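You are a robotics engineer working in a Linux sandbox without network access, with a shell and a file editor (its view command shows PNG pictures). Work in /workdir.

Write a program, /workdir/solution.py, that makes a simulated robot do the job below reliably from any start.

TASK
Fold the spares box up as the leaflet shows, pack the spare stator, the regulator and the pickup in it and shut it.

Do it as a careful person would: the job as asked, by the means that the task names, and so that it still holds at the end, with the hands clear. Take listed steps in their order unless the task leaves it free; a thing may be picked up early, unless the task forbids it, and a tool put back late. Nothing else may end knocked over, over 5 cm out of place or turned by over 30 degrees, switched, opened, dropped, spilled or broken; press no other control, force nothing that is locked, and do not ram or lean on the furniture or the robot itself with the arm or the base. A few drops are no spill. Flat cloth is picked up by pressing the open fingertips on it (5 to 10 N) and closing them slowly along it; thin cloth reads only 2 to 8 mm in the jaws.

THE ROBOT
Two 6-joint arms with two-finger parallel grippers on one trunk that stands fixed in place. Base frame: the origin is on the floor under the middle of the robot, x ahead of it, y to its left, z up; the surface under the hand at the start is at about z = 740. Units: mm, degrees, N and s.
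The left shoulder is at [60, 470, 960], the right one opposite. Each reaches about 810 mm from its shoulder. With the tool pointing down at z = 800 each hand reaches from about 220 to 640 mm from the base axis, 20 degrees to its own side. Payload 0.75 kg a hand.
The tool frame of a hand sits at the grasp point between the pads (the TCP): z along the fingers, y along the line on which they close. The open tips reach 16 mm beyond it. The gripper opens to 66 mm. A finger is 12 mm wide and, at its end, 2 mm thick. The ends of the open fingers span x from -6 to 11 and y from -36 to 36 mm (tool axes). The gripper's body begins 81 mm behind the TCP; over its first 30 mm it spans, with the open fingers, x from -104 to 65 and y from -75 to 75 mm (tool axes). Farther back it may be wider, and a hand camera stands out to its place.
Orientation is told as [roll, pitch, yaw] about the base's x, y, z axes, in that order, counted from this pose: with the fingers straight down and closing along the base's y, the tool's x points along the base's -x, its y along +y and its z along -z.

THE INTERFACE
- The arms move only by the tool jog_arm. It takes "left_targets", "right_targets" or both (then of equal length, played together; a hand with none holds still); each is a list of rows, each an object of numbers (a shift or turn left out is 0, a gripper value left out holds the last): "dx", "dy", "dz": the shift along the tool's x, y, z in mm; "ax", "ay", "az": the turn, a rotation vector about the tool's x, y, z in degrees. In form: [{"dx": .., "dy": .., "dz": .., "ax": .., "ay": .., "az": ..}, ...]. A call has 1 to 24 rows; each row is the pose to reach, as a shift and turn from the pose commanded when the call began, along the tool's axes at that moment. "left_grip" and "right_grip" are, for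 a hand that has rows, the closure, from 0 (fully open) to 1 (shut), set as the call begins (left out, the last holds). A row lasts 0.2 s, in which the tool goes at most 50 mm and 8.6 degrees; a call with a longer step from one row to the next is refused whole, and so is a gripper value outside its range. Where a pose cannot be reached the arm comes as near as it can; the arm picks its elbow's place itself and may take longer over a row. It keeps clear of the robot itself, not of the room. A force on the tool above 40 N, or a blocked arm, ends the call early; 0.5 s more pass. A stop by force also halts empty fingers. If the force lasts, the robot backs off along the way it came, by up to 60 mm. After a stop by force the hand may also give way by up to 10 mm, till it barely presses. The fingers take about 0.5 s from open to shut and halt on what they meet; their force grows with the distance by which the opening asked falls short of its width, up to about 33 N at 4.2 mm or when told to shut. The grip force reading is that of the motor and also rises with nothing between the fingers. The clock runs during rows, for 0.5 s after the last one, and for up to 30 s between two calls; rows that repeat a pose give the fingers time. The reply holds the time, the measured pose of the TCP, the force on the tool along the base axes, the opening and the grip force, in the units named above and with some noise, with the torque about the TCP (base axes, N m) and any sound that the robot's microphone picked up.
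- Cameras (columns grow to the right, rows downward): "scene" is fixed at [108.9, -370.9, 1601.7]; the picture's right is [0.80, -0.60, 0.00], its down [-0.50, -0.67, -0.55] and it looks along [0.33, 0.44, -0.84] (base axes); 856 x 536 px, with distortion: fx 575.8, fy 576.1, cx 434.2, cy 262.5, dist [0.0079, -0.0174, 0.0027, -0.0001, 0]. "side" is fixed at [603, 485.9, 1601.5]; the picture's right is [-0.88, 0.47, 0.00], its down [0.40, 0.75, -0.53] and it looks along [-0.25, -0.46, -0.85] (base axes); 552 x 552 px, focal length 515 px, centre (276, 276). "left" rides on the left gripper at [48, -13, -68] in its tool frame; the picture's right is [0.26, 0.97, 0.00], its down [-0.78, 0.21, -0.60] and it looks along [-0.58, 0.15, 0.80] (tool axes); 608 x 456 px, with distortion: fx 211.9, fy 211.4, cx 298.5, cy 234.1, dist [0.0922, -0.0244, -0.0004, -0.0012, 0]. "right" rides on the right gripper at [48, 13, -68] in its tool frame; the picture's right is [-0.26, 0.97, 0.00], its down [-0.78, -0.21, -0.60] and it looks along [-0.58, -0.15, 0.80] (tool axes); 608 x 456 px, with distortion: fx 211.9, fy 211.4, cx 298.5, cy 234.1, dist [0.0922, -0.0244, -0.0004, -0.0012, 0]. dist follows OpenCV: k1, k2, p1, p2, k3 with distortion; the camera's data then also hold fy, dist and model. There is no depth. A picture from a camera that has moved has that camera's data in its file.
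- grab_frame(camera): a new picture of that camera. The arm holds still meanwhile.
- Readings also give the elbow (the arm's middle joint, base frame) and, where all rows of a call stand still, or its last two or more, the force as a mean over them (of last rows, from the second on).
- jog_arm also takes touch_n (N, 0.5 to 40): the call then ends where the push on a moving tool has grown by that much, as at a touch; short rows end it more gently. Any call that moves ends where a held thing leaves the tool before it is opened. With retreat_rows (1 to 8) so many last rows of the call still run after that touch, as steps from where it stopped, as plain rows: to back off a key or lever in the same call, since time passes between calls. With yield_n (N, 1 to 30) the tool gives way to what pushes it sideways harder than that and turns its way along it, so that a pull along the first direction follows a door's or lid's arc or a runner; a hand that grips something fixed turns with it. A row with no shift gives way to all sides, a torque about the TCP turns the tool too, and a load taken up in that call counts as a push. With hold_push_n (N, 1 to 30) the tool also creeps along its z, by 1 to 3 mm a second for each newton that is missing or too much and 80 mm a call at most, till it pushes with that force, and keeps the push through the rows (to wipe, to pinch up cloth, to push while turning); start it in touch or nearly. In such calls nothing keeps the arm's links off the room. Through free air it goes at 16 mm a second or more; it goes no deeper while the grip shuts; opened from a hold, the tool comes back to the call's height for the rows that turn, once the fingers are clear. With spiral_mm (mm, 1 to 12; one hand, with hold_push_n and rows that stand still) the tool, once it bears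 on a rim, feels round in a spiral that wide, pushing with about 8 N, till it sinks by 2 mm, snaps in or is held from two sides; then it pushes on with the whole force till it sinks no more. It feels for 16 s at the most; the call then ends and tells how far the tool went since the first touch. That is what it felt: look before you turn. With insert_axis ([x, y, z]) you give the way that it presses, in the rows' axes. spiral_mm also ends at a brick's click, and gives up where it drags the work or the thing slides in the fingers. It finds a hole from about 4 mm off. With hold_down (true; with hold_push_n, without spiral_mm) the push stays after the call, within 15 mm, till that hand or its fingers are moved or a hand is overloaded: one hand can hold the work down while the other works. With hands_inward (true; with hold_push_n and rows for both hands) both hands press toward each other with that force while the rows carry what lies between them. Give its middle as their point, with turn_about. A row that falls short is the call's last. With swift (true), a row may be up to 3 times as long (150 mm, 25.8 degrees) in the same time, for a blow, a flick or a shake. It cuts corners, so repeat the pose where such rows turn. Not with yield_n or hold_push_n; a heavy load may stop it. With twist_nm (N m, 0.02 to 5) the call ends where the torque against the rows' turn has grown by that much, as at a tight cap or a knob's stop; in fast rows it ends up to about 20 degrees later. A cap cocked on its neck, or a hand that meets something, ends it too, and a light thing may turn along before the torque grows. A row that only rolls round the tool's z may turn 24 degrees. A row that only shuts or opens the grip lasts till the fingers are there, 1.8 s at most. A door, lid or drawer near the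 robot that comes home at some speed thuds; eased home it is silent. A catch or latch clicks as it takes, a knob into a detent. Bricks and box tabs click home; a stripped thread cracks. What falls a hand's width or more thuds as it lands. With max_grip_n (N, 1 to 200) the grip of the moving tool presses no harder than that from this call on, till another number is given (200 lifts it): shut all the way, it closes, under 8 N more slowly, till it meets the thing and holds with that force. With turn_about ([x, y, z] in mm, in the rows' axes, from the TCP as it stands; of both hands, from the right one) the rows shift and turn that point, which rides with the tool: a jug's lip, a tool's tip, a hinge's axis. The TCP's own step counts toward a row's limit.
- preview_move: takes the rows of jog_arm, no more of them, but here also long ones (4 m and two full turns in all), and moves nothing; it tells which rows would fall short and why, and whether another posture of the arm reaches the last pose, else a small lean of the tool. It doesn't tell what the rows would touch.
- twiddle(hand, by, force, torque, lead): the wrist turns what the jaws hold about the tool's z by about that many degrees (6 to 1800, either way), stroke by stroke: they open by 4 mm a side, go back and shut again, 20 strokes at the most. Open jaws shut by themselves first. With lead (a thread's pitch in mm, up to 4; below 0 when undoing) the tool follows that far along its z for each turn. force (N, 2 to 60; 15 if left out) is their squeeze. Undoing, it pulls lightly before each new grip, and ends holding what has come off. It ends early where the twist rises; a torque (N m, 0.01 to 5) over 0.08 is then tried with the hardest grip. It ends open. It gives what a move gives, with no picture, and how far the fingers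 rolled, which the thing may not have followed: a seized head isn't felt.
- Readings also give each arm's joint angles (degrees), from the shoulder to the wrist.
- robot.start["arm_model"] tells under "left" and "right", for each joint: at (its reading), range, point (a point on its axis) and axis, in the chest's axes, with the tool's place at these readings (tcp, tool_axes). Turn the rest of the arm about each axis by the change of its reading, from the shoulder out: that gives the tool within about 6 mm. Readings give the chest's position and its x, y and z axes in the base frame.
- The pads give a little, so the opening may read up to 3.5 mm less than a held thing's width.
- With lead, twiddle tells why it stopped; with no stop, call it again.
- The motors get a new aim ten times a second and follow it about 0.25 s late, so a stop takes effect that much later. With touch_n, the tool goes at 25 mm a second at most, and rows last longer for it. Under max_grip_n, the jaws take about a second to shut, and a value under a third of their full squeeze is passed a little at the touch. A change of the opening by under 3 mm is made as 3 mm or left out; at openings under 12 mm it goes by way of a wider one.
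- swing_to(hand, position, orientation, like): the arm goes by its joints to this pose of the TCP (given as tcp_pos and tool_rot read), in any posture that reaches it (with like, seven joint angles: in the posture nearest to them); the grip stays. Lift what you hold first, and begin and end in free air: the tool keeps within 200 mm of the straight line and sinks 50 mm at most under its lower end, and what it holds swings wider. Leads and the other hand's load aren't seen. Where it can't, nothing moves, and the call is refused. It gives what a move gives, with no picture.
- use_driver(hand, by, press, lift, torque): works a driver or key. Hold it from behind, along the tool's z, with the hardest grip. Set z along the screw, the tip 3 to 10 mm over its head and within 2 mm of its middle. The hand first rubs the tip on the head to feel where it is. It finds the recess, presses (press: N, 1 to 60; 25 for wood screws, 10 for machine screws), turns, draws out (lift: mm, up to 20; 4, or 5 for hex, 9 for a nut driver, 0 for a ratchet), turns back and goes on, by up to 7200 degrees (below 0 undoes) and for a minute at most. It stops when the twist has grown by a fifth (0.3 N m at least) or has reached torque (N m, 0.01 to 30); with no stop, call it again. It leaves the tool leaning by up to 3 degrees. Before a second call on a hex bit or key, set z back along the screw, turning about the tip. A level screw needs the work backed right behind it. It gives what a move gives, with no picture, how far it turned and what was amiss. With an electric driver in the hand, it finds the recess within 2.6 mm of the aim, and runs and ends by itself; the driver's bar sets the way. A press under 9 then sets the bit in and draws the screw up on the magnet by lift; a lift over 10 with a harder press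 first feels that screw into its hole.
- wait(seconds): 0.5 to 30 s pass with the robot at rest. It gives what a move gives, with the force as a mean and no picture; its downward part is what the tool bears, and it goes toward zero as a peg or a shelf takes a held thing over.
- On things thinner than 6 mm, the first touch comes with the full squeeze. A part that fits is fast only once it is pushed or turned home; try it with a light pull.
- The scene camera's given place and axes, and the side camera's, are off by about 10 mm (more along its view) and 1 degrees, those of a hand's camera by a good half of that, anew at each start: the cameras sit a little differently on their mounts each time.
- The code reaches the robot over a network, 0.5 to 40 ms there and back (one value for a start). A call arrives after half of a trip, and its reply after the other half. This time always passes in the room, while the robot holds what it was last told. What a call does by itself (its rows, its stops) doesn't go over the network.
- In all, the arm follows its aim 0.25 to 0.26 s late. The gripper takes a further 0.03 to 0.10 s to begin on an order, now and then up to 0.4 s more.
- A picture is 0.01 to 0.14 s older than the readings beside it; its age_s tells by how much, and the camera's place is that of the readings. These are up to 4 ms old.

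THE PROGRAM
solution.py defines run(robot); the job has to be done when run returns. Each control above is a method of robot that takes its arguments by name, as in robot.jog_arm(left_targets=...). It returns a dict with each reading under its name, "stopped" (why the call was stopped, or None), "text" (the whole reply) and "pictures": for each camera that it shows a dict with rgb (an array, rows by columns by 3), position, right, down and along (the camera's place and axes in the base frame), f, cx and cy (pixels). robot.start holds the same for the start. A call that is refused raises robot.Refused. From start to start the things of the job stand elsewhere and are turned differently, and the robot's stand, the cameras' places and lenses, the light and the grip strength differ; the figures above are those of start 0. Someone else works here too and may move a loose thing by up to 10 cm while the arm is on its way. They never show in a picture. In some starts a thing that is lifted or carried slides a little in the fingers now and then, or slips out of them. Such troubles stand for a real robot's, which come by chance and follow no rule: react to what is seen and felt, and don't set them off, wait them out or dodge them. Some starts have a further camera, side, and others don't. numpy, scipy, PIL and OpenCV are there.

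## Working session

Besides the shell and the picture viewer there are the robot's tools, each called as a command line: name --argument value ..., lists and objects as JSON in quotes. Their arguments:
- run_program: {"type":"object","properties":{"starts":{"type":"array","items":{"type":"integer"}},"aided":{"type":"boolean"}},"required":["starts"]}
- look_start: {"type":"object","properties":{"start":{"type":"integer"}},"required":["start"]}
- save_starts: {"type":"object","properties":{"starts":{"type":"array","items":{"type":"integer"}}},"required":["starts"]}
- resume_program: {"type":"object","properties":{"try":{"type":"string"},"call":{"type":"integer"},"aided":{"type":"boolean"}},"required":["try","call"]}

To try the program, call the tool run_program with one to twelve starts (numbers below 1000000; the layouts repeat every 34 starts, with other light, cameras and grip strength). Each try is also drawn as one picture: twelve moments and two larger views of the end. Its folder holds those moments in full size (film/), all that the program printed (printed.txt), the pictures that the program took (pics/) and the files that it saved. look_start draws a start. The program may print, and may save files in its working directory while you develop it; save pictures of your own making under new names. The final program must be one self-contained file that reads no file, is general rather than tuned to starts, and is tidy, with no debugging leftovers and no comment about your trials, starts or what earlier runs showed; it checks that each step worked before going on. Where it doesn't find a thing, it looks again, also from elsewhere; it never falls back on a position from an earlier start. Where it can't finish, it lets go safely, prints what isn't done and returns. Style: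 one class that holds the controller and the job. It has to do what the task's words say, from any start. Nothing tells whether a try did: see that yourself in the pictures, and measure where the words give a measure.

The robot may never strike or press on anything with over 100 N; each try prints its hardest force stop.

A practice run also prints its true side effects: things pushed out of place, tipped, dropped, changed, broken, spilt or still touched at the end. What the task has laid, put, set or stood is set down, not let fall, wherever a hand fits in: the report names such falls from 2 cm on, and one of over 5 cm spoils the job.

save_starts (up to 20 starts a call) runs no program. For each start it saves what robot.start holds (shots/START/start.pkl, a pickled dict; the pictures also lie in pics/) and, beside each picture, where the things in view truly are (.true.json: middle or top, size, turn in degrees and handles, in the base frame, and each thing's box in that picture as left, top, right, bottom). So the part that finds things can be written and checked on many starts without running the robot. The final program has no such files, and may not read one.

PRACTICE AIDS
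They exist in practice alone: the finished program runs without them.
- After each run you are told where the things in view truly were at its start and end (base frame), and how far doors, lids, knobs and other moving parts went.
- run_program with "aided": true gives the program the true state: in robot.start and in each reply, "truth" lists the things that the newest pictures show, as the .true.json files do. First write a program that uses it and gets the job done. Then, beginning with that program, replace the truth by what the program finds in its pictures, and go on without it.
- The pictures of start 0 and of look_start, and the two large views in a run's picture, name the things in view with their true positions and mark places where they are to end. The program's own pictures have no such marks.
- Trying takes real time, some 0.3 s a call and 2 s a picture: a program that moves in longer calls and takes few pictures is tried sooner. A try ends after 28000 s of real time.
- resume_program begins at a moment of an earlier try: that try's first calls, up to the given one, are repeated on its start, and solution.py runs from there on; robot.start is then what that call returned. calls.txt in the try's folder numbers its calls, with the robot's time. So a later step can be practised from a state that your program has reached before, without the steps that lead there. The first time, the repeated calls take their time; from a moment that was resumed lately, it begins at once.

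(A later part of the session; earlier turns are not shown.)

```bash
cd /workdir; ls; ls dev runs | head -100; wc -l dev/*.py; cat dev/a_head.py
```

```text
blank.png
build.py
calfit.pkl
dev
job.py
leaf.png
m.png
m2.png
mont.py
pics
pr.sh
runs
sheet.py
sheet0.png
sheet12.png
sheet24.png
shots
solution.py
start0
t1.py
t10.py
t11.py
t12.py
t13.py
t14.py
t15.py
t16.py
t17.py
t2.py
t3.py
t4.py
t5.py
t6.py
t7.py
t8.py
t9.py
util.py
dev:
a_head.py
b_motion.py
c_vision.py
d_fold.py
e1.py
e10.py
e11.py
e12.py
e13.py
e2.py
e3.py
e4.py
e5.py
e6.py
e7.py
e8.py
e9.py
exp_cal.py
x_dev.py

runs:
003_start0
004_start27
004_start31
004_start5
005_start5
006_start27
006_start31
007_start5
008_start5
009_start5
010_start5
011_start5
012_start5
013_start5
014_start5
015_start5
016_start33
017_start5
018_start5
019_start5
020_start5
021_start17
022_start17
023_start17
024_start5
025_start5
026_start5
027_start5
028_start5
029_start5
030_start5
031_start5
032_start5
033_start5
034_start5
035_start5
036_start5
037_start5
  141 dev/a_head.py
  197 dev/b_motion.py
  322 dev/c_vision.py
  235 dev/d_fold.py
   23 dev/e1.py
   16 dev/e10.py
   17 dev/e11.py
   13 dev/e12.py
   20 dev/e13.py
   26 dev/e2.py
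   18 dev/e3.py
   16 dev/e4.py
   20 dev/e5.py
   24 dev/e6.py
   19 dev/e7.py
   13 dev/e8.py
   20 dev/e9.py
   29 dev/exp_cal.py
   94 dev/x_dev.py
 1263 total
"""Folds the spares box from its flat blank, packs the three spares and shuts it.

Units are mm, degrees and N. The box frame has its origin on the table under the middle of the
floor, u across the blank, v along it toward the lid, and z up.
"""
import cv2
import numpy as np
from scipy.ndimage import map_coordinates
from scipy.spatial.transform import Rotation


class SparesBoxJob:
    HANDS = ("left", "right")
    TABLE = 740.0
    CARD = 3.0
    TIP = 16.0
    DOWN = np.diag([-1.0, 1.0, -1.0])
    JOINTS = [0, 1, 3, 4, 5, 6]

    # Panels of the blank: parent, a point on the crease, the crease's axis, convex outline.
    PANELS = {
        "floor": (None, None, None, [(-96.5, -76.6), (96.5, -76.6), (96.5, 76.8), (-96.5, 76.8)]),
        "front": ("floor", (0, -76.6), (-1, 0), [(-96, -127.5), (96, -127.5), (96, -76.6), (-96, -76.6)]),
        "top": ("front", (0, -127.5), (-1, 0), [(-93, -134.4), (93, -134.4), (93, -127.5), (-93, -127.5)]),
        "inner": ("top", (0, -134.4), (-1, 0), [(-91, -183.2), (91, -183.2), (93, -134.4), (-93, -134.4)]),
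        "back": ("floor", (0, 76.8), (1, 0), [(-96, 76.8), (96, 76.8), (96, 127.7), (-96, 127.7)]),
        "lid": ("back", (0, 127.7), (1, 0), [(-91.8, 127.7), (91.8, 127.7), (91.8, 271.1), (-91.8, 271.1)]),
        "flap": ("lid", (0, 271.1), (1, 0), [(-87, 271.1), (87, 271.1), (76, 313.3), (-76, 313.3)]),
    }
    for s, mark in ((1, "+"), (-1, "-")):
        for name, parent, point, axis, outline in (
                ("side", "floor", (96.5, 0), (0, -s), [(96.5, -73.2), (147.7, -73.2), (147.7, 73.2), (96.5, 73.2)]),
                ("front ear", "side" + mark, (0, -73.2), (-1, 0),
                 [(99.5, -132), (136, -132), (145.6, -113), (145.6, -73.2), (99.5, -73.2)]),
                ("back ear", "side" + mark, (0, 73.2), (1, 0),
                 [(99.5, 73.2), (145.6, 73.2), (145.6, 113), (136, 132), (99.5, 132)]),
                ("wing", "lid", (91.8, 0), (0, -s),
                 [(91.8, 135), (103, 139), (114, 148), (125, 163), (135, 181), (135, 248.5), (91.8, 264.5)])):
            PANELS[name + mark] = (parent, (s * point[0], point[1]), axis, (np.array(outline) * (s, 1))[::s])
    del s, mark, name, parent, point, axis, outline
    CREASES = list(PANELS)[1:]

    class Unfinished(Exception):
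        """A step that could not be done."""

    class Setback(Exception):
        """A try at a step that went wrong."""

    def __init__(self, robot):
        self.robot = robot
        self.reading = dict(robot.start)
        self.arm = robot.start["arm_model"]
        self.links = {h: self.measure_links(h) for h in self.HANDS}
        self.mount = {h: self.camera_mount(h, robot.start["pictures"][h]) for h in self.HANDS}
        self.fixed_cameras = [c for c in robot.start["pictures"] if c not in self.HANDS]
        self.setup_model()
        self.setup_motion()

    # ------------------------------------------------------------------ geometry

    @staticmethod
    def turn(vector):
        """Rotation matrix of a rotation vector in degrees."""
        x, y, z = np.radians(np.asarray(vector, float))
        return cv2.Rodrigues(np.array([x, y, z]))[0]

    @staticmethod
    def turn_of(matrix):
        return Rotation.from_matrix(matrix).as_rotvec(degrees=True)

    @classmethod
    def tool(cls, yaw, tilt=0.0, toward=0.0):
        """Tool axes: fingers down, turned by yaw, then tilted so that they point toward an azimuth."""
        a = np.radians(toward)
        return cls.turn([tilt * np.sin(a), -tilt * np.cos(a), 0]) @ cls.turn([0, 0, yaw]) @ cls.DOWN

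    def forward(self, hand, q):
        """TCP, tool axes, joint axes and joint places for the six joint angles q."""
        model = self.arm[hand]
        rot, shift, axes, points = np.eye(3), np.array([0.0, 0.0, 960.0]), [], []
        for angle, j in zip(q, self.JOINTS):
            axis, point = np.array(model["axis"][j]), np.array(model["point"][j])
            axes.append(rot @ axis)
            points.append(rot @ point + shift)
            step = self.turn(axis / np.linalg.norm(axis) * (angle - model["at"][j]))
            shift = shift + rot @ (point - step @ point)
            rot = rot @ step
        return rot @ model["tcp"] + shift, rot @ np.array(model["tool_axes"]).T, np.array(axes), np.array(points)

    def jacobian(self, hand, q):
        p, R, axes, points = self.forward(hand, q)
        return p, R, np.vstack([np.radians(np.cross(axes, p - points).T), axes.T])

    def measure_links(self, hand):
        """The shoulder's place, the links' lengths and the arm's axes with all joints at zero."""
        tcp, axes, joint_axes, points = self.forward(hand, np.zeros(6))
        upper, fore = points[2] - points[1], points[4] - points[2]
        return {"shoulder": points[1], "upper": np.linalg.norm(upper), "fore": np.linalg.norm(fore),
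                "hand": np.linalg.norm(tcp - points[4]), "axes": axes,
                "signs": np.round(joint_axes[np.arange(6), [2, 1, 1, 2, 1, 2]]),
                "lean": np.degrees([np.arctan2(upper[0], upper[2]), np.arctan2(fore[0], fore[2])]),
                "limits": np.array(self.arm[hand]["range"])[self.JOINTS]}

    def inverse(self, hand, pose, near=None):
        """Joint angles for a pose, and the room in degrees that the tightest joint has left."""
        links = self.links[hand]
        wrist = pose[0] - links["hand"] * pose[1][:, 2] - links["shoulder"]
        a, b, span = links["upper"], links["fore"], np.linalg.norm(wrist)
        reach = min(span, a + b - 0.01)
        azimuth = np.degrees(np.arctan2(wrist[1], wrist[0]))
        upper = np.degrees(np.arccos(wrist[2] / span) - np.arccos((a * a + reach * reach - b * b) / (2 * a * reach)))
        bend = np.degrees(np.arccos((reach * reach - a * a - b * b) / (2 * a * b)))
        shoulder, pitch = upper - links["lean"][0], upper + bend - links["lean"][1]
        rest = (self.turn([0, 0, azimuth]) @ self.turn([0, pitch, 0])).T @ pose[1] @ links["axes"].T
        flex = np.degrees(np.arccos(np.clip(rest[2, 2], -1, 1)))
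        roll, spin = np.degrees([np.arctan2(rest[1, 2], rest[0, 2]), np.arctan2(rest[2, 1], -rest[2, 0])])
        options = [(np.array([azimuth, shoulder, pitch - shoulder, roll + flip, flex * (1 - flip / 90), spin + flip])
                    * links["signs"] + 180) % 360 - 180 for flip in (0, 180)]
        if near is None:
            q = min(options, key=lambda q: abs(q[3]) + 100 * (q[4] < 0))
        else:
            q = min((near + (q - near + 180) % 360 - 180 for q in options), key=lambda q: np.abs(q - near).sum())
        return q, min(np.min(q - links["limits"][:, 0]), np.min(links["limits"][:, 1] - q), (a + b - 8 - span) / 2)

    def joints(self, hand):
        return np.array(self.reading[hand + "_joint angles"])[self.JOINTS]

    def read_pose(self, hand):
        rot = Rotation.from_euler("xyz", self.reading[hand + "_tool_rot"], degrees=True).as_matrix()
        return np.array(self.reading[hand + "_tcp_pos"], float), rot @ self.DOWN

    def corrected(self, hand, pose, q, offsets):
        """The pose to which the joints' offsets carry a pose that is read at the angles q."""
        p0, R0 = self.forward(hand, q)[:2]
        p1, R1 = self.forward(hand, q + offsets)[:2]
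        return pose[0] + p1 - p0, R1 @ R0.T @ pose[1]

    def pose(self, hand):
        """Where the TCP truly is."""
        return self.corrected(hand, self.read_pose(hand), self.joints(hand), self.state[self.slot[hand]][:6])
```

```bash
cd /workdir; cat dev/b_motion.py
```

```text
    # ------------------------------------------------------------------ motion

    STIFFNESS = np.radians([60.0, 200.0, 190.0, 15.0, 60.0, 10.0])  # N m a degree

    def setup_motion(self):
        """Each joint trails its command by a sag, and by a play against the way that it last went."""
        self.command = {h: self.read_pose(h) for h in self.HANDS}
        self.aim = {h: self.joints(h) for h in self.HANDS}
        self.way = {h: np.zeros(6) for h in self.HANDS}
        self.push = {h: np.zeros(3) for h in self.HANDS}
        self.trail = {h: np.zeros((6, 2)) for h in self.HANDS}
        self.trail_cov = {h: np.tile(np.diag([0.3, 0.1]) ** 2, (6, 1, 1)) for h in self.HANDS}

    def between(self, a, b, share):
        return a[0] + share * (b[0] - a[0]), self.turn(share * self.turn_of(b[1] @ a[1].T)) @ a[1]

    def gap(self, a, b):
        """Shift and turn from pose a to pose b."""
        return np.r_[b[0] - a[0], self.turn_of(b[1] @ a[1].T)]

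    def note(self, reply):
        self.reading.update(reply)
        return reply

    def offsets(self, hand):
        return self.state[self.slot[hand][:6]]

    def aimed(self, hand):
        """The true pose at which the hand was last aimed."""
        return self.forward(hand, self.aim[hand] + self.offsets(hand))[:2]

    def lead(self, hand, q, way, push):
        """By how much the command has to lie ahead of the angles q to get there and push."""
        p, _, J = self.jacobian(hand, q)
        out = np.linalg.norm((p - self.links[hand]["shoulder"])[:2]) / 500
        sag = np.array([0, 0.25 - 0.6 * out ** 2, 0, 0, 0, 0]) + self.trail[hand][:, 0]
        play = np.array([0.35, 0.3 + 0.5 * out ** 2, 0.42, 0.1, 0.12, 0.3]) + self.trail[hand][:, 1]
        return sag + np.maximum(play, 0) * way + np.degrees(J[:3].T) @ push / 1000 / self.STIFFNESS

    def send(self, rows, **options):
        """Plays rows of poses, as the readings would show them."""
        targets = {}
        for hand, poses in rows.items():
            p0, R0 = self.command[hand]
            steps = [np.r_[R0.T @ (p - p0), self.turn_of(R0.T @ R)].tolist() for p, R in poses]
            targets[hand + "_targets"] = [dict(zip(("dx", "dy", "dz", "ax", "ay", "az"), s)) for s in steps]
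        reply = self.note(self.robot.jog_arm(**targets, **options))
        done = not reply["stopped"] and "short" not in reply["text"]
        if done:
            self.command.update({hand: poses[-1] for hand, poses in rows.items()})
            return
        for hand in self.HANDS:
            self.command[hand], self.aim[hand] = self.read_pose(hand), self.joints(hand)
            self.way[hand], self.push[hand] = np.zeros(6), np.zeros(3)
            self.trail_cov[hand][:, 0, 0] += 0.5
        raise self.Setback(reply["stopped"] or "a pose was out of reach")

    def drive(self, courses, push=None, free=False, rest=0, **options):
        """Leads the joints through rows of angles. With free, what they miss by is taken as friction."""
        rows = {}
        for hand, course in courses.items():
            force = np.asarray((push or {}).get(hand, np.zeros(3)), float)
            forces = force if force.ndim == 2 else [force] * len(course)
            rows[hand] = []
            for q, force in zip(course, forces):
                step = q - self.aim[hand]
                self.way[hand] = np.clip(self.way[hand] + step / 0.04, -1, 1)
                self.trail_cov[hand][:, 0, 0] += 0.001 * np.abs(step[:3]).sum()
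                self.aim[hand], self.push[hand] = q, force
                rows[hand].append(self.forward(hand, q + self.lead(hand, q, self.way[hand], force))[:2])
        rows = self.subdivide({h: self.command[h] for h in rows}, rows, 49, 8.4)
        rows = {hand: poses + poses[-1:] * rest for hand, poses in rows.items()}
        for first in range(0, len(next(iter(rows.values()))), 24):
            self.send({hand: poses[first:first + 24] for hand, poses in rows.items()}, **options)
        for hand in courses if free else ():
            for j, miss in enumerate(self.joint_miss(hand)):
                H, P = np.array([1, self.way[hand][j]]), self.trail_cov[hand][j] + np.diag([0.06, 0.02]) ** 2
                gain = P @ H / (H @ P @ H + 0.05 ** 2)
                self.trail[hand][j] = np.clip(self.trail[hand][j] + gain * miss, (-2, -0.4), (2, 0.4))
                self.trail_cov[hand][j] = P - np.outer(gain, H @ P)

    def joint_miss(self, hand):
        return self.aim[hand] - self.joints(hand)

    def subdivide(self, starts, paths, step, turn):
        """Cuts paths of equal length into rows of at most step mm and turn degrees."""
        rows = {hand: [] for hand in paths}
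        for k in range(len(next(iter(paths.values())))):
            ends = {h: (path[k - 1] if k else starts[h], path[k]) for h, path in paths.items()}
            gaps = [self.gap(*pair) for pair in ends.values()]
            count = max(max(np.linalg.norm(g[:3]) / step, np.linalg.norm(g[3:]) / turn, 0.1) for g in gaps)
            count = int(np.ceil(count))
            for hand, pair in ends.items():
                rows[hand] += [self.between(*pair, (i + 1) / count) for i in range(count)]
        return rows

    def solve(self, hand, pose, near=None):
        q, room = self.inverse(hand, pose, near)
        if room < 0:
            raise self.Setback(f"the {hand} arm can't reach {np.round(pose[0])}")
        return q

    def move(self, paths, step=8.0, **options):
        """Moves hands along straight lines through true poses, step mm a row."""
        courses = {}
        for hand, poses in self.subdivide({h: self.aimed(h) for h in paths}, paths, step, 5).items():
            q, courses[hand] = self.aim[hand] + self.offsets(hand), []
            for pose in poses:
                q = self.solve(hand, pose, q)
                courses[hand].append(q - self.offsets(hand))
        self.drive(courses, **options)

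    def travel(self, targets, **options):
        """Moves hands through free air by their joints, easing in at the end."""
        ends = {h: self.solve(h, pose) - self.offsets(h) for h, pose in targets.items()}
        count = int(max(np.max(np.abs(ends[h] - self.aim[h]) / (3, 3, 4, 7, 6, 7.5)) for h in ends)) + 1
        shares = np.r_[np.arange(1, count), count - 0.4, count - 0.1, count] / count
        courses = {h: [self.aim[h] + s * (q - self.aim[h]) for s in shares] for h, q in ends.items()}
        self.drive(courses, free=True, **options)

    def rise(self, hand, height):
        """Lifts a hand straight up till its fingertips are that far over the table."""
        p, R = self.pose(hand)
        lift = self.TABLE + height - p[2] - self.TIP * R[2, 2]
        if lift > 5:
            self.move({hand: [(p + (0, 0, 5), R), (p + (0, 0, lift), R)]}, step=25)

    def park(self, hand, R=None):
        """Takes a hand out of the other's way, and there turns it about to suit the tool axes R."""
        self.rise(hand, 90)
        spot = np.array([350.0, 300.0 if hand == "left" else -300.0, self.TABLE + 190])
        for axes in (self.aimed(hand)[1], R):
            if axes is not None:
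                self.travel({hand: (spot, self.tool(np.degrees(np.arctan2(-axes[0, 1], axes[1, 1]))))})

    def approach(self, hand, pose, height=90):
        """Brings a hand to a pose from straight above."""
        lift = max(0, self.TABLE + height - pose[0][2] - self.TIP * pose[1][2, 2])
        above = pose[0] + (0, 0, lift), pose[1]
        if np.linalg.norm(self.gap(self.aimed(hand), above)[3:]) > 100:
            self.park(hand, pose[1])
        self.rise(hand, height)
        self.travel({hand: above})
        if lift:
            self.move({hand: [pose]}, step=20, free=True)

    def miss(self, hand):
        """From where the fingertips are to where they were aimed."""
        (p0, R0), (p1, R1) = self.pose(hand), self.aimed(hand)
        return p1 - p0 + self.TIP * (R1[:, 2] - R0[:, 2])

    def effort(self, hand):
        """The force with which the hand pushes, from how far its joints are held off their aim."""
        give = np.degrees(self.jacobian(hand, self.aim[hand])[2][:3].T) / 1000 / self.STIFFNESS[:, None]
        return self.push[hand] + np.linalg.lstsq(give, self.joint_miss(hand), rcond=None)[0]

    def settle(self, *hands, within=1.0):
        """Corrects the command until hands in free air are where they were aimed."""
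        for _ in range(4):
            hands = [h for h in hands if np.linalg.norm(self.miss(h)) > within]
            if not hands:
                return True
            for hand in hands:
                miss = self.joint_miss(hand)
                self.way[hand] = np.where(np.abs(miss) > (0.07, 0.07, 0.1, 0.3, 0.2, 0.6), np.sign(miss), self.way[hand])
            self.drive({h: [self.aim[h]] for h in hands}, free=True)
        return False

    def synchronise(self, hand):
        """Tells the arm its pose in absolute terms, so that its command is exactly known."""
        p, R = self.read_pose(hand)
        orientation = Rotation.from_matrix(R @ self.DOWN).as_euler("xyz", degrees=True)
        self.note(self.robot.swing_to(hand=hand, position=p.tolist(), orientation=orientation.tolist(),
                                      like=list(self.reading[hand + "_joint angles"])))
        self.command[hand], self.aim[hand] = (p, R), self.joints(hand)

    def grip(self, hand, width, **options):
        closure = {hand + "_grip": float(np.clip(1 - width / 66.0, 0, 1))}
        self.send({hand: [self.command[hand]]}, **closure, **options)

    def level_frame(self):
        return self.box_frame()[0], self.turn([0, 0, self.state[self.slot["box"][5]]])

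    def at(self, point, R, side=0.0):
        """The TCP pose that puts the fingertip at y = side on a point, both given in the box frame."""
        origin, axes = self.level_frame()
        return origin + axes @ (np.asarray(point, float) - R @ (3, side, self.TIP)), axes @ R

    def tip(self, hand, side=0.0):
        """Where the fingertip at y = side is in the box frame."""
        (p, R), (origin, axes) = self.pose(hand), self.level_frame()
        return axes.T @ (p + R @ (3, side, self.TIP) - origin)

    def force(self, vector):
        """A force given in the box frame, along the base's axes."""
        return np.asarray(vector, float) @ self.level_frame()[1].T
```

```bash
cd /workdir; cat dev/c_vision.py
```

```text
    # ------------------------------------------------------------------ model and pictures

    def setup_model(self):
        """The estimated state: each arm's and camera's errors, the box's pose and its creases."""
        spreads = {h: [1.2, 1.2, 1.2, 2.5, 2.5, 2.5, 6, 6, 6, 0.5, 0.5, 0.5] for h in self.HANDS}
        spreads.update({c: [12, 12, 12, 0.9, 0.9, 0.9] for c in self.fixed_cameras})
        spreads["box"] = [30, 30, 0.05, 0.02, 0.02, 8]
        spreads["creases"] = [0.05] * len(self.CREASES)
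        ends = np.cumsum([len(s) for s in spreads.values()])
        self.slot = {k: np.arange(e - len(s), e) for (k, s), e in zip(spreads.items(), ends)}
        self.slot.update(zip(self.CREASES, self.slot["creases"]))
        self.state = np.zeros(ends[-1])
        self.cov = np.diag(np.concatenate(list(spreads.values())) ** 2)
        self.state[self.slot["box"][2]] = self.TABLE
        self.faces, marks = {}, []
        for index, (name, panel) in enumerate(self.PANELS.items()):
            corners = np.array(panel[3], float)
            faces = [(0, 0, 1, self.CARD), (0, 0, -1, 0)]
            for a, b in zip(corners, np.roll(corners, -1, 0)):
                length = np.linalg.norm(b - a)
                t = (b - a) / length
                faces.append((t[1], -t[0], 0, t[1] * a[0] - t[0] * a[1]))
                if length > 9:
                    for s in np.linspace(3, length - 3, max(2, int(length / 5))):
                        marks += [(index, *(a + t * s), z, *t, 0) for z in (0, self.CARD)]
            self.faces[name] = np.array(faces, float)
        self.marks = np.array(marks)

    def box_frame(self, state=None):
        box = (self.state if state is None else state)[self.slot["box"]]
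        return box[:3].copy(), self.turn([0, 0, box[5]]) @ self.turn([box[3], box[4], 0])

    def panel_frames(self, state=None):
        """For each panel the shift and turn from the flat blank's coordinates to the base frame."""
        state = self.state if state is None else state
        frames = {"floor": self.box_frame(state)}
        for name in self.CREASES:
            parent, point, axis, _ = self.PANELS[name]
            p, R = frames[parent]
            fold = self.turn(np.r_[axis, 0] * state[self.slot[name]])
            point = np.r_[point, self.CARD / 2]
            frames[name] = p + R @ (point - fold @ point), R @ fold
        return frames

    def place_marks(self, marks, state):
        frames = list(self.panel_frames(state).values())
        index = marks[:, 0].astype(int)
        p, R = np.array([f[0] for f in frames])[index], np.array([f[1] for f in frames])[index]
        return p + np.einsum("nij,nj->ni", R, marks[:, 1:4]), np.einsum("nij,nj->ni", R, marks[:, 4:7])

    def camera_mount(self, hand, picture):
        R = self.read_pose(hand)[1]
        axes = np.array([picture["right"], picture["down"], picture["along"]]).T
        return np.array([47.5, -12.7 if hand == "left" else 12.7, -68.0]), R.T @ axes

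    def prepare(self, camera, picture):
        """Adds to a picture the arm's posture and the channels in which the card stands out."""
        view = dict(picture, camera=camera)
        view["axes"] = np.array([picture["right"], picture["down"], picture["along"]], float).T
        if camera in self.HANDS:
            view["q"] = self.joints(camera)
        rgb = cv2.GaussianBlur(picture["rgb"].astype(np.float32), (0, 0), 0.7)
        light, spread = rgb.mean(2), np.ptp(rgb, axis=2) / (rgb.mean(2) + 1)
        pale = (spread < 0.25) & (light < 250)
        white = np.median(rgb[pale & (light >= np.percentile(light[pale], 80))], axis=0)
        view["colour"] = rgb = rgb / np.maximum(white, 0.8 * np.percentile(light, 98) * white / white.mean())
        view["light"] = rgb.mean(2)
        view["warm"] = warm = (rgb[..., 0] - rgb[..., 2]) / (rgb.sum(2) + 0.12)
        view["kind"] = np.select([(warm > 0.08) & (view["light"] > 0.1), warm < -0.1,
                                  (np.abs(warm) < 0.06) & (view["light"] > 0.42)], [1, -1, 0], 2).astype(np.int8)
        return view

    def grab(self, camera):
        return self.prepare(camera, self.robot.grab_frame(camera=camera)["pictures"][camera])

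    def camera_pose(self, view, state=None, jitter=np.zeros(6)):
        """Where the camera of a view truly was."""
        errors = (self.state if state is None else state)[self.slot[view["camera"]]]
        if view["camera"] not in self.HANDS:
            return view["position"] + errors[:3], self.turn(errors[3:]) @ view["axes"]
        shift, axes = self.mount[view["camera"]]
        R = view["axes"] @ axes.T
        p, R = self.corrected(view["camera"], (view["position"] - R @ shift, R), view["q"], errors[:6])
        R = self.turn(jitter[3:]) @ R
        return p + jitter[:3] + R @ (shift + errors[6:9]), R @ self.turn(errors[9:]) @ axes

    @staticmethod
    def project(view, eye, points):
        c = (points - eye[0]) @ eye[1]
        depth = np.maximum(c[..., 2], 1e-3)
        x, y = c[..., 0] / depth, c[..., 1] / depth
        k1, k2, p1, p2, k3 = view.get("dist", np.zeros(5))
        r = np.minimum(x * x + y * y, 3.5)
        g = 1 + r * (k1 + r * (k2 + r * k3))
        return np.stack([view["f"] * (x * g + 2 * p1 * x * y + p2 * (r + 2 * x * x)) + view["cx"] - 0.5,
                         view.get("fy", view["f"]) * (y * g + p1 * (r + 2 * y * y) + 2 * p2 * x * y)
                         + view["cy"] - 0.5], -1)

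    @staticmethod
    def rays(view, eye, pixels):
        K = np.array([[view["f"], 0, view["cx"] - 0.5], [0, view.get("fy", view["f"]), view["cy"] - 0.5], [0, 0, 1]])
        flat = cv2.undistortPoints(np.asarray(pixels, float).reshape(-1, 1, 2), K,
                                   np.asarray(view.get("dist", np.zeros(5)), float))[:, 0]
        return np.c_[flat, np.ones(len(flat))] @ eye[1].T

    @staticmethod
    def sample(image, pixels, outside=0.0):
        return map_coordinates(image, [pixels[..., 1], pixels[..., 0]], order=1, cval=outside)

    def cast(self, frames, origin, rays):
        """What each ray meets first: 1 for plain card, -1 for its blue outside, 0 for nothing; and how far off."""
        label, nearest = np.zeros(len(rays)), np.full(len(rays), np.inf)
        for name, (p, R) in frames.items():
            faces = self.faces[name]
            normals = faces[:, :3] @ R.T
            slope = rays @ normals.T + 1e-12
            t = (faces[:, 3] - normals @ (origin - p)) / slope
            entry = np.where(slope < 0, t, -np.inf)
            near = entry.max(1)
            hit = (near < np.where(slope > 0, t, np.inf).min(1)) & (near > 0) & (near < nearest)
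            nearest[hit] = near[hit]
            label[hit] = np.where(entry[hit].argmax(1) == 1, -1, 1)
        return label, nearest

    def find_edges(self, view, state, jitter, reach):
        """Matches the model's visible colour edges to the picture, searching up to reach mm to both sides."""
        eye = self.camera_pose(view, state, jitter)
        points, tangents = self.place_marks(self.marks, state)
        pixel = self.project(view, eye, points)
        depth = (points - eye[0]) @ eye[1][:, 2]
        along = self.project(view, eye, points + tangents) - pixel
        size = np.linalg.norm(along, axis=1) + 1e-9
        keep = (depth > 25) & np.all((pixel > 4) & (pixel < np.array(view["warm"].shape[::-1]) - 5), 1)
        keep &= size * depth / view["f"] > 0.15
        index = np.flatnonzero(keep)
        pixel, depth = pixel[index], depth[index]
        normal = along[index, ::-1] * (1, -1) / size[index, None]
        if not len(index):
            return index, pixel, normal, depth, 0
        probes = pixel[:, None] + normal[:, None] * np.array([-3, -0.3, 0.3, 3])[:, None]
        label, far = self.cast(self.panel_frames(state), eye[0], self.rays(view, eye, probes))
        label, far = label.reshape(-1, 4), far.reshape(-1, 4)
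        keep = (label[:, 0] == label[:, 1]) & (label[:, 2] == label[:, 3]) & (label[:, 1] != label[:, 2])
        keep &= far[:, 1:3].min(1) > depth - 4
        index, pixel, normal, depth, label = index[keep], pixel[keep], normal[keep], depth[keep], label[keep]
        if not len(index):
            return index, pixel, normal, depth, 0
        limit = np.clip(reach * view["f"] / depth, 2.5, 45)[:, None]
        steps = np.arange(-np.ceil(limit.max()) - 3, np.ceil(limit.max()) + 3.1, 0.5)
        line = pixel[:, None] + normal[:, None] * steps[:, None]
        warm, light = self.sample(view["warm"], line), self.sample(view["light"], line)
        plausible = {1: (warm > 0.07) & (light > 0.1), 0: (np.abs(warm) < 0.08) & (light > 0.42), -1: warm < -0.09}
        before, after = (sum((label[:, k] == key)[:, None] & mask for key, mask in plausible.items()) for k in (1, 2))
        rise = (warm[:, 8:-4] + warm[:, 10:-2] - warm[:, 2:-10] - warm[:, 4:-8]) / 2
        steps = steps[6:-6]
        score = rise * np.sign(label[:, 2] - label[:, 1])[:, None]
        gated = score * before[:, :-12] * after[:, 12:] * (np.abs(steps) <= limit) * (1 - 0.4 * np.abs(steps) / limit)
        best = gated.argmax(1)
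        peak = score[np.arange(len(best)), best][:, None]
        weight = np.clip(score - 0.6 * peak, 0, None) * (np.abs(np.arange(len(steps)) - best[:, None]) < 6)
        shift = (weight * steps).sum(1) / (weight.sum(1) + 1e-9)
        found = gated.max(1) > 0.025
        open_to_view = (light[:, len(light[0]) // 2 - 6] > 0.25) | (light[:, len(light[0]) // 2 + 6] > 0.25) | found
        return (index[found], (pixel + normal * shift[:, None])[found], normal[found], depth[found],
                int(open_to_view.sum()))

    def fit(self, views, reaches=(12, 8, 5, 3, 2, 1.5), guess=None):
        """Refines the state on the views. Returns it with its covariance and the edges that agree."""
        n = len(self.state)
        jitters = np.tile([0.7, 0.7, 0.7, 0.25, 0.25, 0.25], len(views))
        prior = np.zeros((n + len(jitters),) * 2)
        prior[:n, :n] = np.linalg.inv(self.cov)
        prior[n:, n:] = np.diag(jitters ** -2.0)
        mean = np.r_[self.state, 0 * jitters]
        x = np.r_[self.state if guess is None else guess, 0 * jitters]
        for reach in reaches:
            terms = []
            for k, view in enumerate(views):
                own = np.arange(n + 6 * k, n + 6 * k + 6)
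                index, target, normal, depth, seen = self.find_edges(view, x[:n], x[own], reach)
                terms.append((view, own, self.marks[index], target, normal, depth, seen))
            agree = np.zeros(len(self.PANELS))
            for repeat in range(2):
                info, pull = prior.copy(), prior @ (mean - x)
                for view, own, marks, target, normal, depth, _ in terms:
                    if len(marks) < 6:
                        continue
                    eye, points = self.camera_pose(view, x[:n], x[own]), self.place_marks(marks, x[:n])[0]
                    miss = np.sum((self.project(view, eye, points) - target) * normal, 1)
                    J = np.zeros((len(miss), len(x)))
                    for j in np.r_[self.slot[view["camera"]], own, self.slot["box"], self.slot["creases"]]:
                        y = x.copy()
                        y[j] += 0.05
                        if self.slot["box"][0] <= j < n:
                            moved = self.project(view, eye, self.place_marks(marks, y[:n])[0])
                        else:
                            moved = self.project(view, self.camera_pose(view, y[:n], y[own]), points)
                        J[:, j] = (np.sum((moved - target) * normal, 1) - miss) / 0.05
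                    pixels_per_mm = view["f"] / depth
                    scale = np.maximum(0.7, 0.3 * reach * pixels_per_mm)
                    weight = 1 / (1 + (miss / scale) ** 2) ** 2 / (1.0 + pixels_per_mm ** 2)
                    info += J.T @ (J * weight[:, None])
                    pull -= J.T @ (weight * miss)
                    if repeat:
                        np.add.at(agree, marks[np.abs(miss) < np.maximum(1, pixels_per_mm), 0].astype(int), 1)
                x = x + np.linalg.solve(info, pull)
        return {"state": x[:n], "cov": np.linalg.inv(info)[:n, :n], "agree": dict(zip(self.PANELS, agree)),
                "count": agree.sum(), "share": agree.sum() / max(1, sum(t[-1] for t in terms))}

    def scan(self, views, states):
        """For each of some states, the area in square centimetres over which the views show its colours."""
        poses = [self.panel_frames(state) for state in states]
        moving = [n for n in self.PANELS if any(not np.allclose(f[n][1], poses[0][n][1])
                                                or not np.allclose(f[n][0], poses[0][n][0]) for f in poses)]
        corners = np.array([f[n][0] + f[n][1] @ (*c, 1.5) for f in poses for n in moving for c in self.PANELS[n][3]])
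        scores = np.zeros(len(states))
        for view in views:
            eye = self.camera_pose(view)
            ahead = corners[(corners - eye[0]) @ eye[1][:, 2] > 20]
            if len(ahead) < 3:
                continue
            pixels, size = self.project(view, eye, ahead), np.array(view["kind"].shape[::-1]) - 1
            low, high = np.clip(pixels.min(0), 0, size).astype(int), np.clip(pixels.max(0), 0, size).astype(int)
            step = int(np.sqrt(np.prod(high - low) / 2500)) + 1
            grid = np.mgrid[low[0]:high[0]:step, low[1]:high[1]:step].reshape(2, -1).T
            kind = view["kind"][grid[:, 1], grid[:, 0]]
            grid, kind = grid[kind != 2], kind[kind != 2]
            if len(grid) < 20:
                continue
            rays = self.rays(view, eye, grid)
            behind, limit = self.cast({n: f for n, f in poses[0].items() if n not in moving}, eye[0], rays)
            area = (step * np.median((ahead - eye[0]) @ eye[1][:, 2]) / view["f"] / 10) ** 2
            for k, frames in enumerate(poses):
                label, far = self.cast({n: frames[n] for n in moving}, eye[0], rays)
                scores[k] += area * np.sum(np.where(far < limit, label, behind) == kind)
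        return scores

    def varied(self, slots, values):
        """Copies of the state with other values in some slots."""
        states = np.tile(self.state, (len(values), 1))
        states[:, np.atleast_1d(slots)] = np.reshape(values, (len(values), -1))
        return states

    def accept(self, result):
        self.state, self.cov = result["state"], result["cov"]

    def loosen(self, slots, spreads):
        """Forgets what was known about some of the state, down to the given spreads."""
        slots = np.atleast_1d(slots)
        self.cov[slots, :] = self.cov[:, slots] = 0
        self.cov[slots, slots] = np.square(spreads)

    def table_map(self, view, xs, ys, height=0.0):
        """Pixels of a grid of points over the table."""
        points = np.stack(np.broadcast_arrays(xs[None], ys[:, None], self.TABLE + height), -1)
        return self.project(view, self.camera_pose(view), points)

    def search_blank(self, views):
        """Finds the flat blank anywhere on the table by its outline."""
        xs, ys = np.arange(-200, 1000, 5.0), np.arange(-750, 900, 5.0)
        votes = np.zeros((len(ys), len(xs)), np.float32)
        for view in views:
            pixels = self.table_map(view, xs, ys)
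            warm, light = self.sample(view["warm"], pixels), self.sample(view["light"], pixels)
            votes += 1.0 * ((warm > 0.1) & (light > 0.2)) - 1.0 * ((warm < 0.06) & (light > 0.5))
        best = (-np.inf,)
        for yaw in np.arange(-180, 180, 3.0):
            shape = np.zeros((151, 151), np.uint8)
            for panel in self.PANELS.values():
                corners = np.array(panel[3]) @ self.turn([0, 0, yaw])[:2, :2].T / 5 + 75
                cv2.fillConvexPoly(shape, np.round(corners * 16).astype(np.int32), 1, shift=4)
            template = 2.0 * shape - cv2.dilate(shape, np.ones((11, 11), np.uint8))
            _, score, _, (i, j) = cv2.minMaxLoc(cv2.matchTemplate(votes, template.astype(np.float32), cv2.TM_CCORR))
            best = max(best, (score, xs[i + 75], ys[j + 75], yaw))
        self.state[self.slot["box"][[0, 1, 5]]] = best[1:]
        self.loosen(self.slot["box"][[0, 1, 5]], [30, 30, 8])

    def fingertip_pixels(self, view):
        """The corners of the two open fingertips nearest to the camera, in its picture."""
        hand = view["camera"]
        dark = cv2.morphologyEx((view["light"] < 0.3).astype(np.uint8), cv2.MORPH_OPEN, np.ones((2, 2), np.uint8))
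        labels = cv2.connectedComponents(dark)[1]
        found = []
        for side in (-1, 1):
            tip, behind = self.project(view, self.mount[hand], np.array([[6, 33 * side, 16.0], [6, 46 * side, -12]]))
            x, y = behind.astype(int)
            patch = labels[y - 10:y + 25, x - 15:x + 15]
            if not patch.any():
                return None
            pixels = np.argwhere(labels == np.bincount(patch[patch > 0]).argmax())[:, ::-1]
            pixels = pixels[np.linalg.norm(pixels - tip, axis=1) < 70]
            if len(pixels) < 100:
                return None
            outward = (tip - behind) / np.linalg.norm(tip - behind) + (0, -0.9)
            found.append(pixels[np.argsort(pixels @ outward)[-2:]].mean(0))
        return np.array(found)

    def calibrate_mount(self, view):
        """Sets the camera's place on the hand from the open fingertips that it shows."""
        hand, pixels = view["camera"], self.fingertip_pixels(view)
        if pixels is None:
            return False
        half = self.reading[hand + "_width"] / 2 + 1
        tips = np.array([[7.5, -half, self.TIP], [7.5, half, self.TIP]])
        slots, (shift, axes) = self.slot[hand][6:], self.mount[hand]

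        def predict(errors):
            return self.project(view, (shift + errors[:3], self.turn(errors[3:]) @ axes), tips).ravel()

        state = self.state
        for _ in range(4):
            J = np.zeros((4, len(state)))
            J[:, slots] = np.array([predict(state[slots] + d) - predict(state[slots]) for d in np.eye(6) * 0.1]).T * 10
            miss = pixels.ravel() - predict(state[slots]) + J @ (state - self.state)
            spread = J @ self.cov @ J.T + np.eye(4)
            gain = self.cov @ J.T @ np.linalg.inv(spread)
            state = self.state + gain @ miss
        if miss @ np.linalg.solve(spread, miss) > 30:
            return False
        self.state, self.cov = state, self.cov - gain @ J @ self.cov
        return True
```

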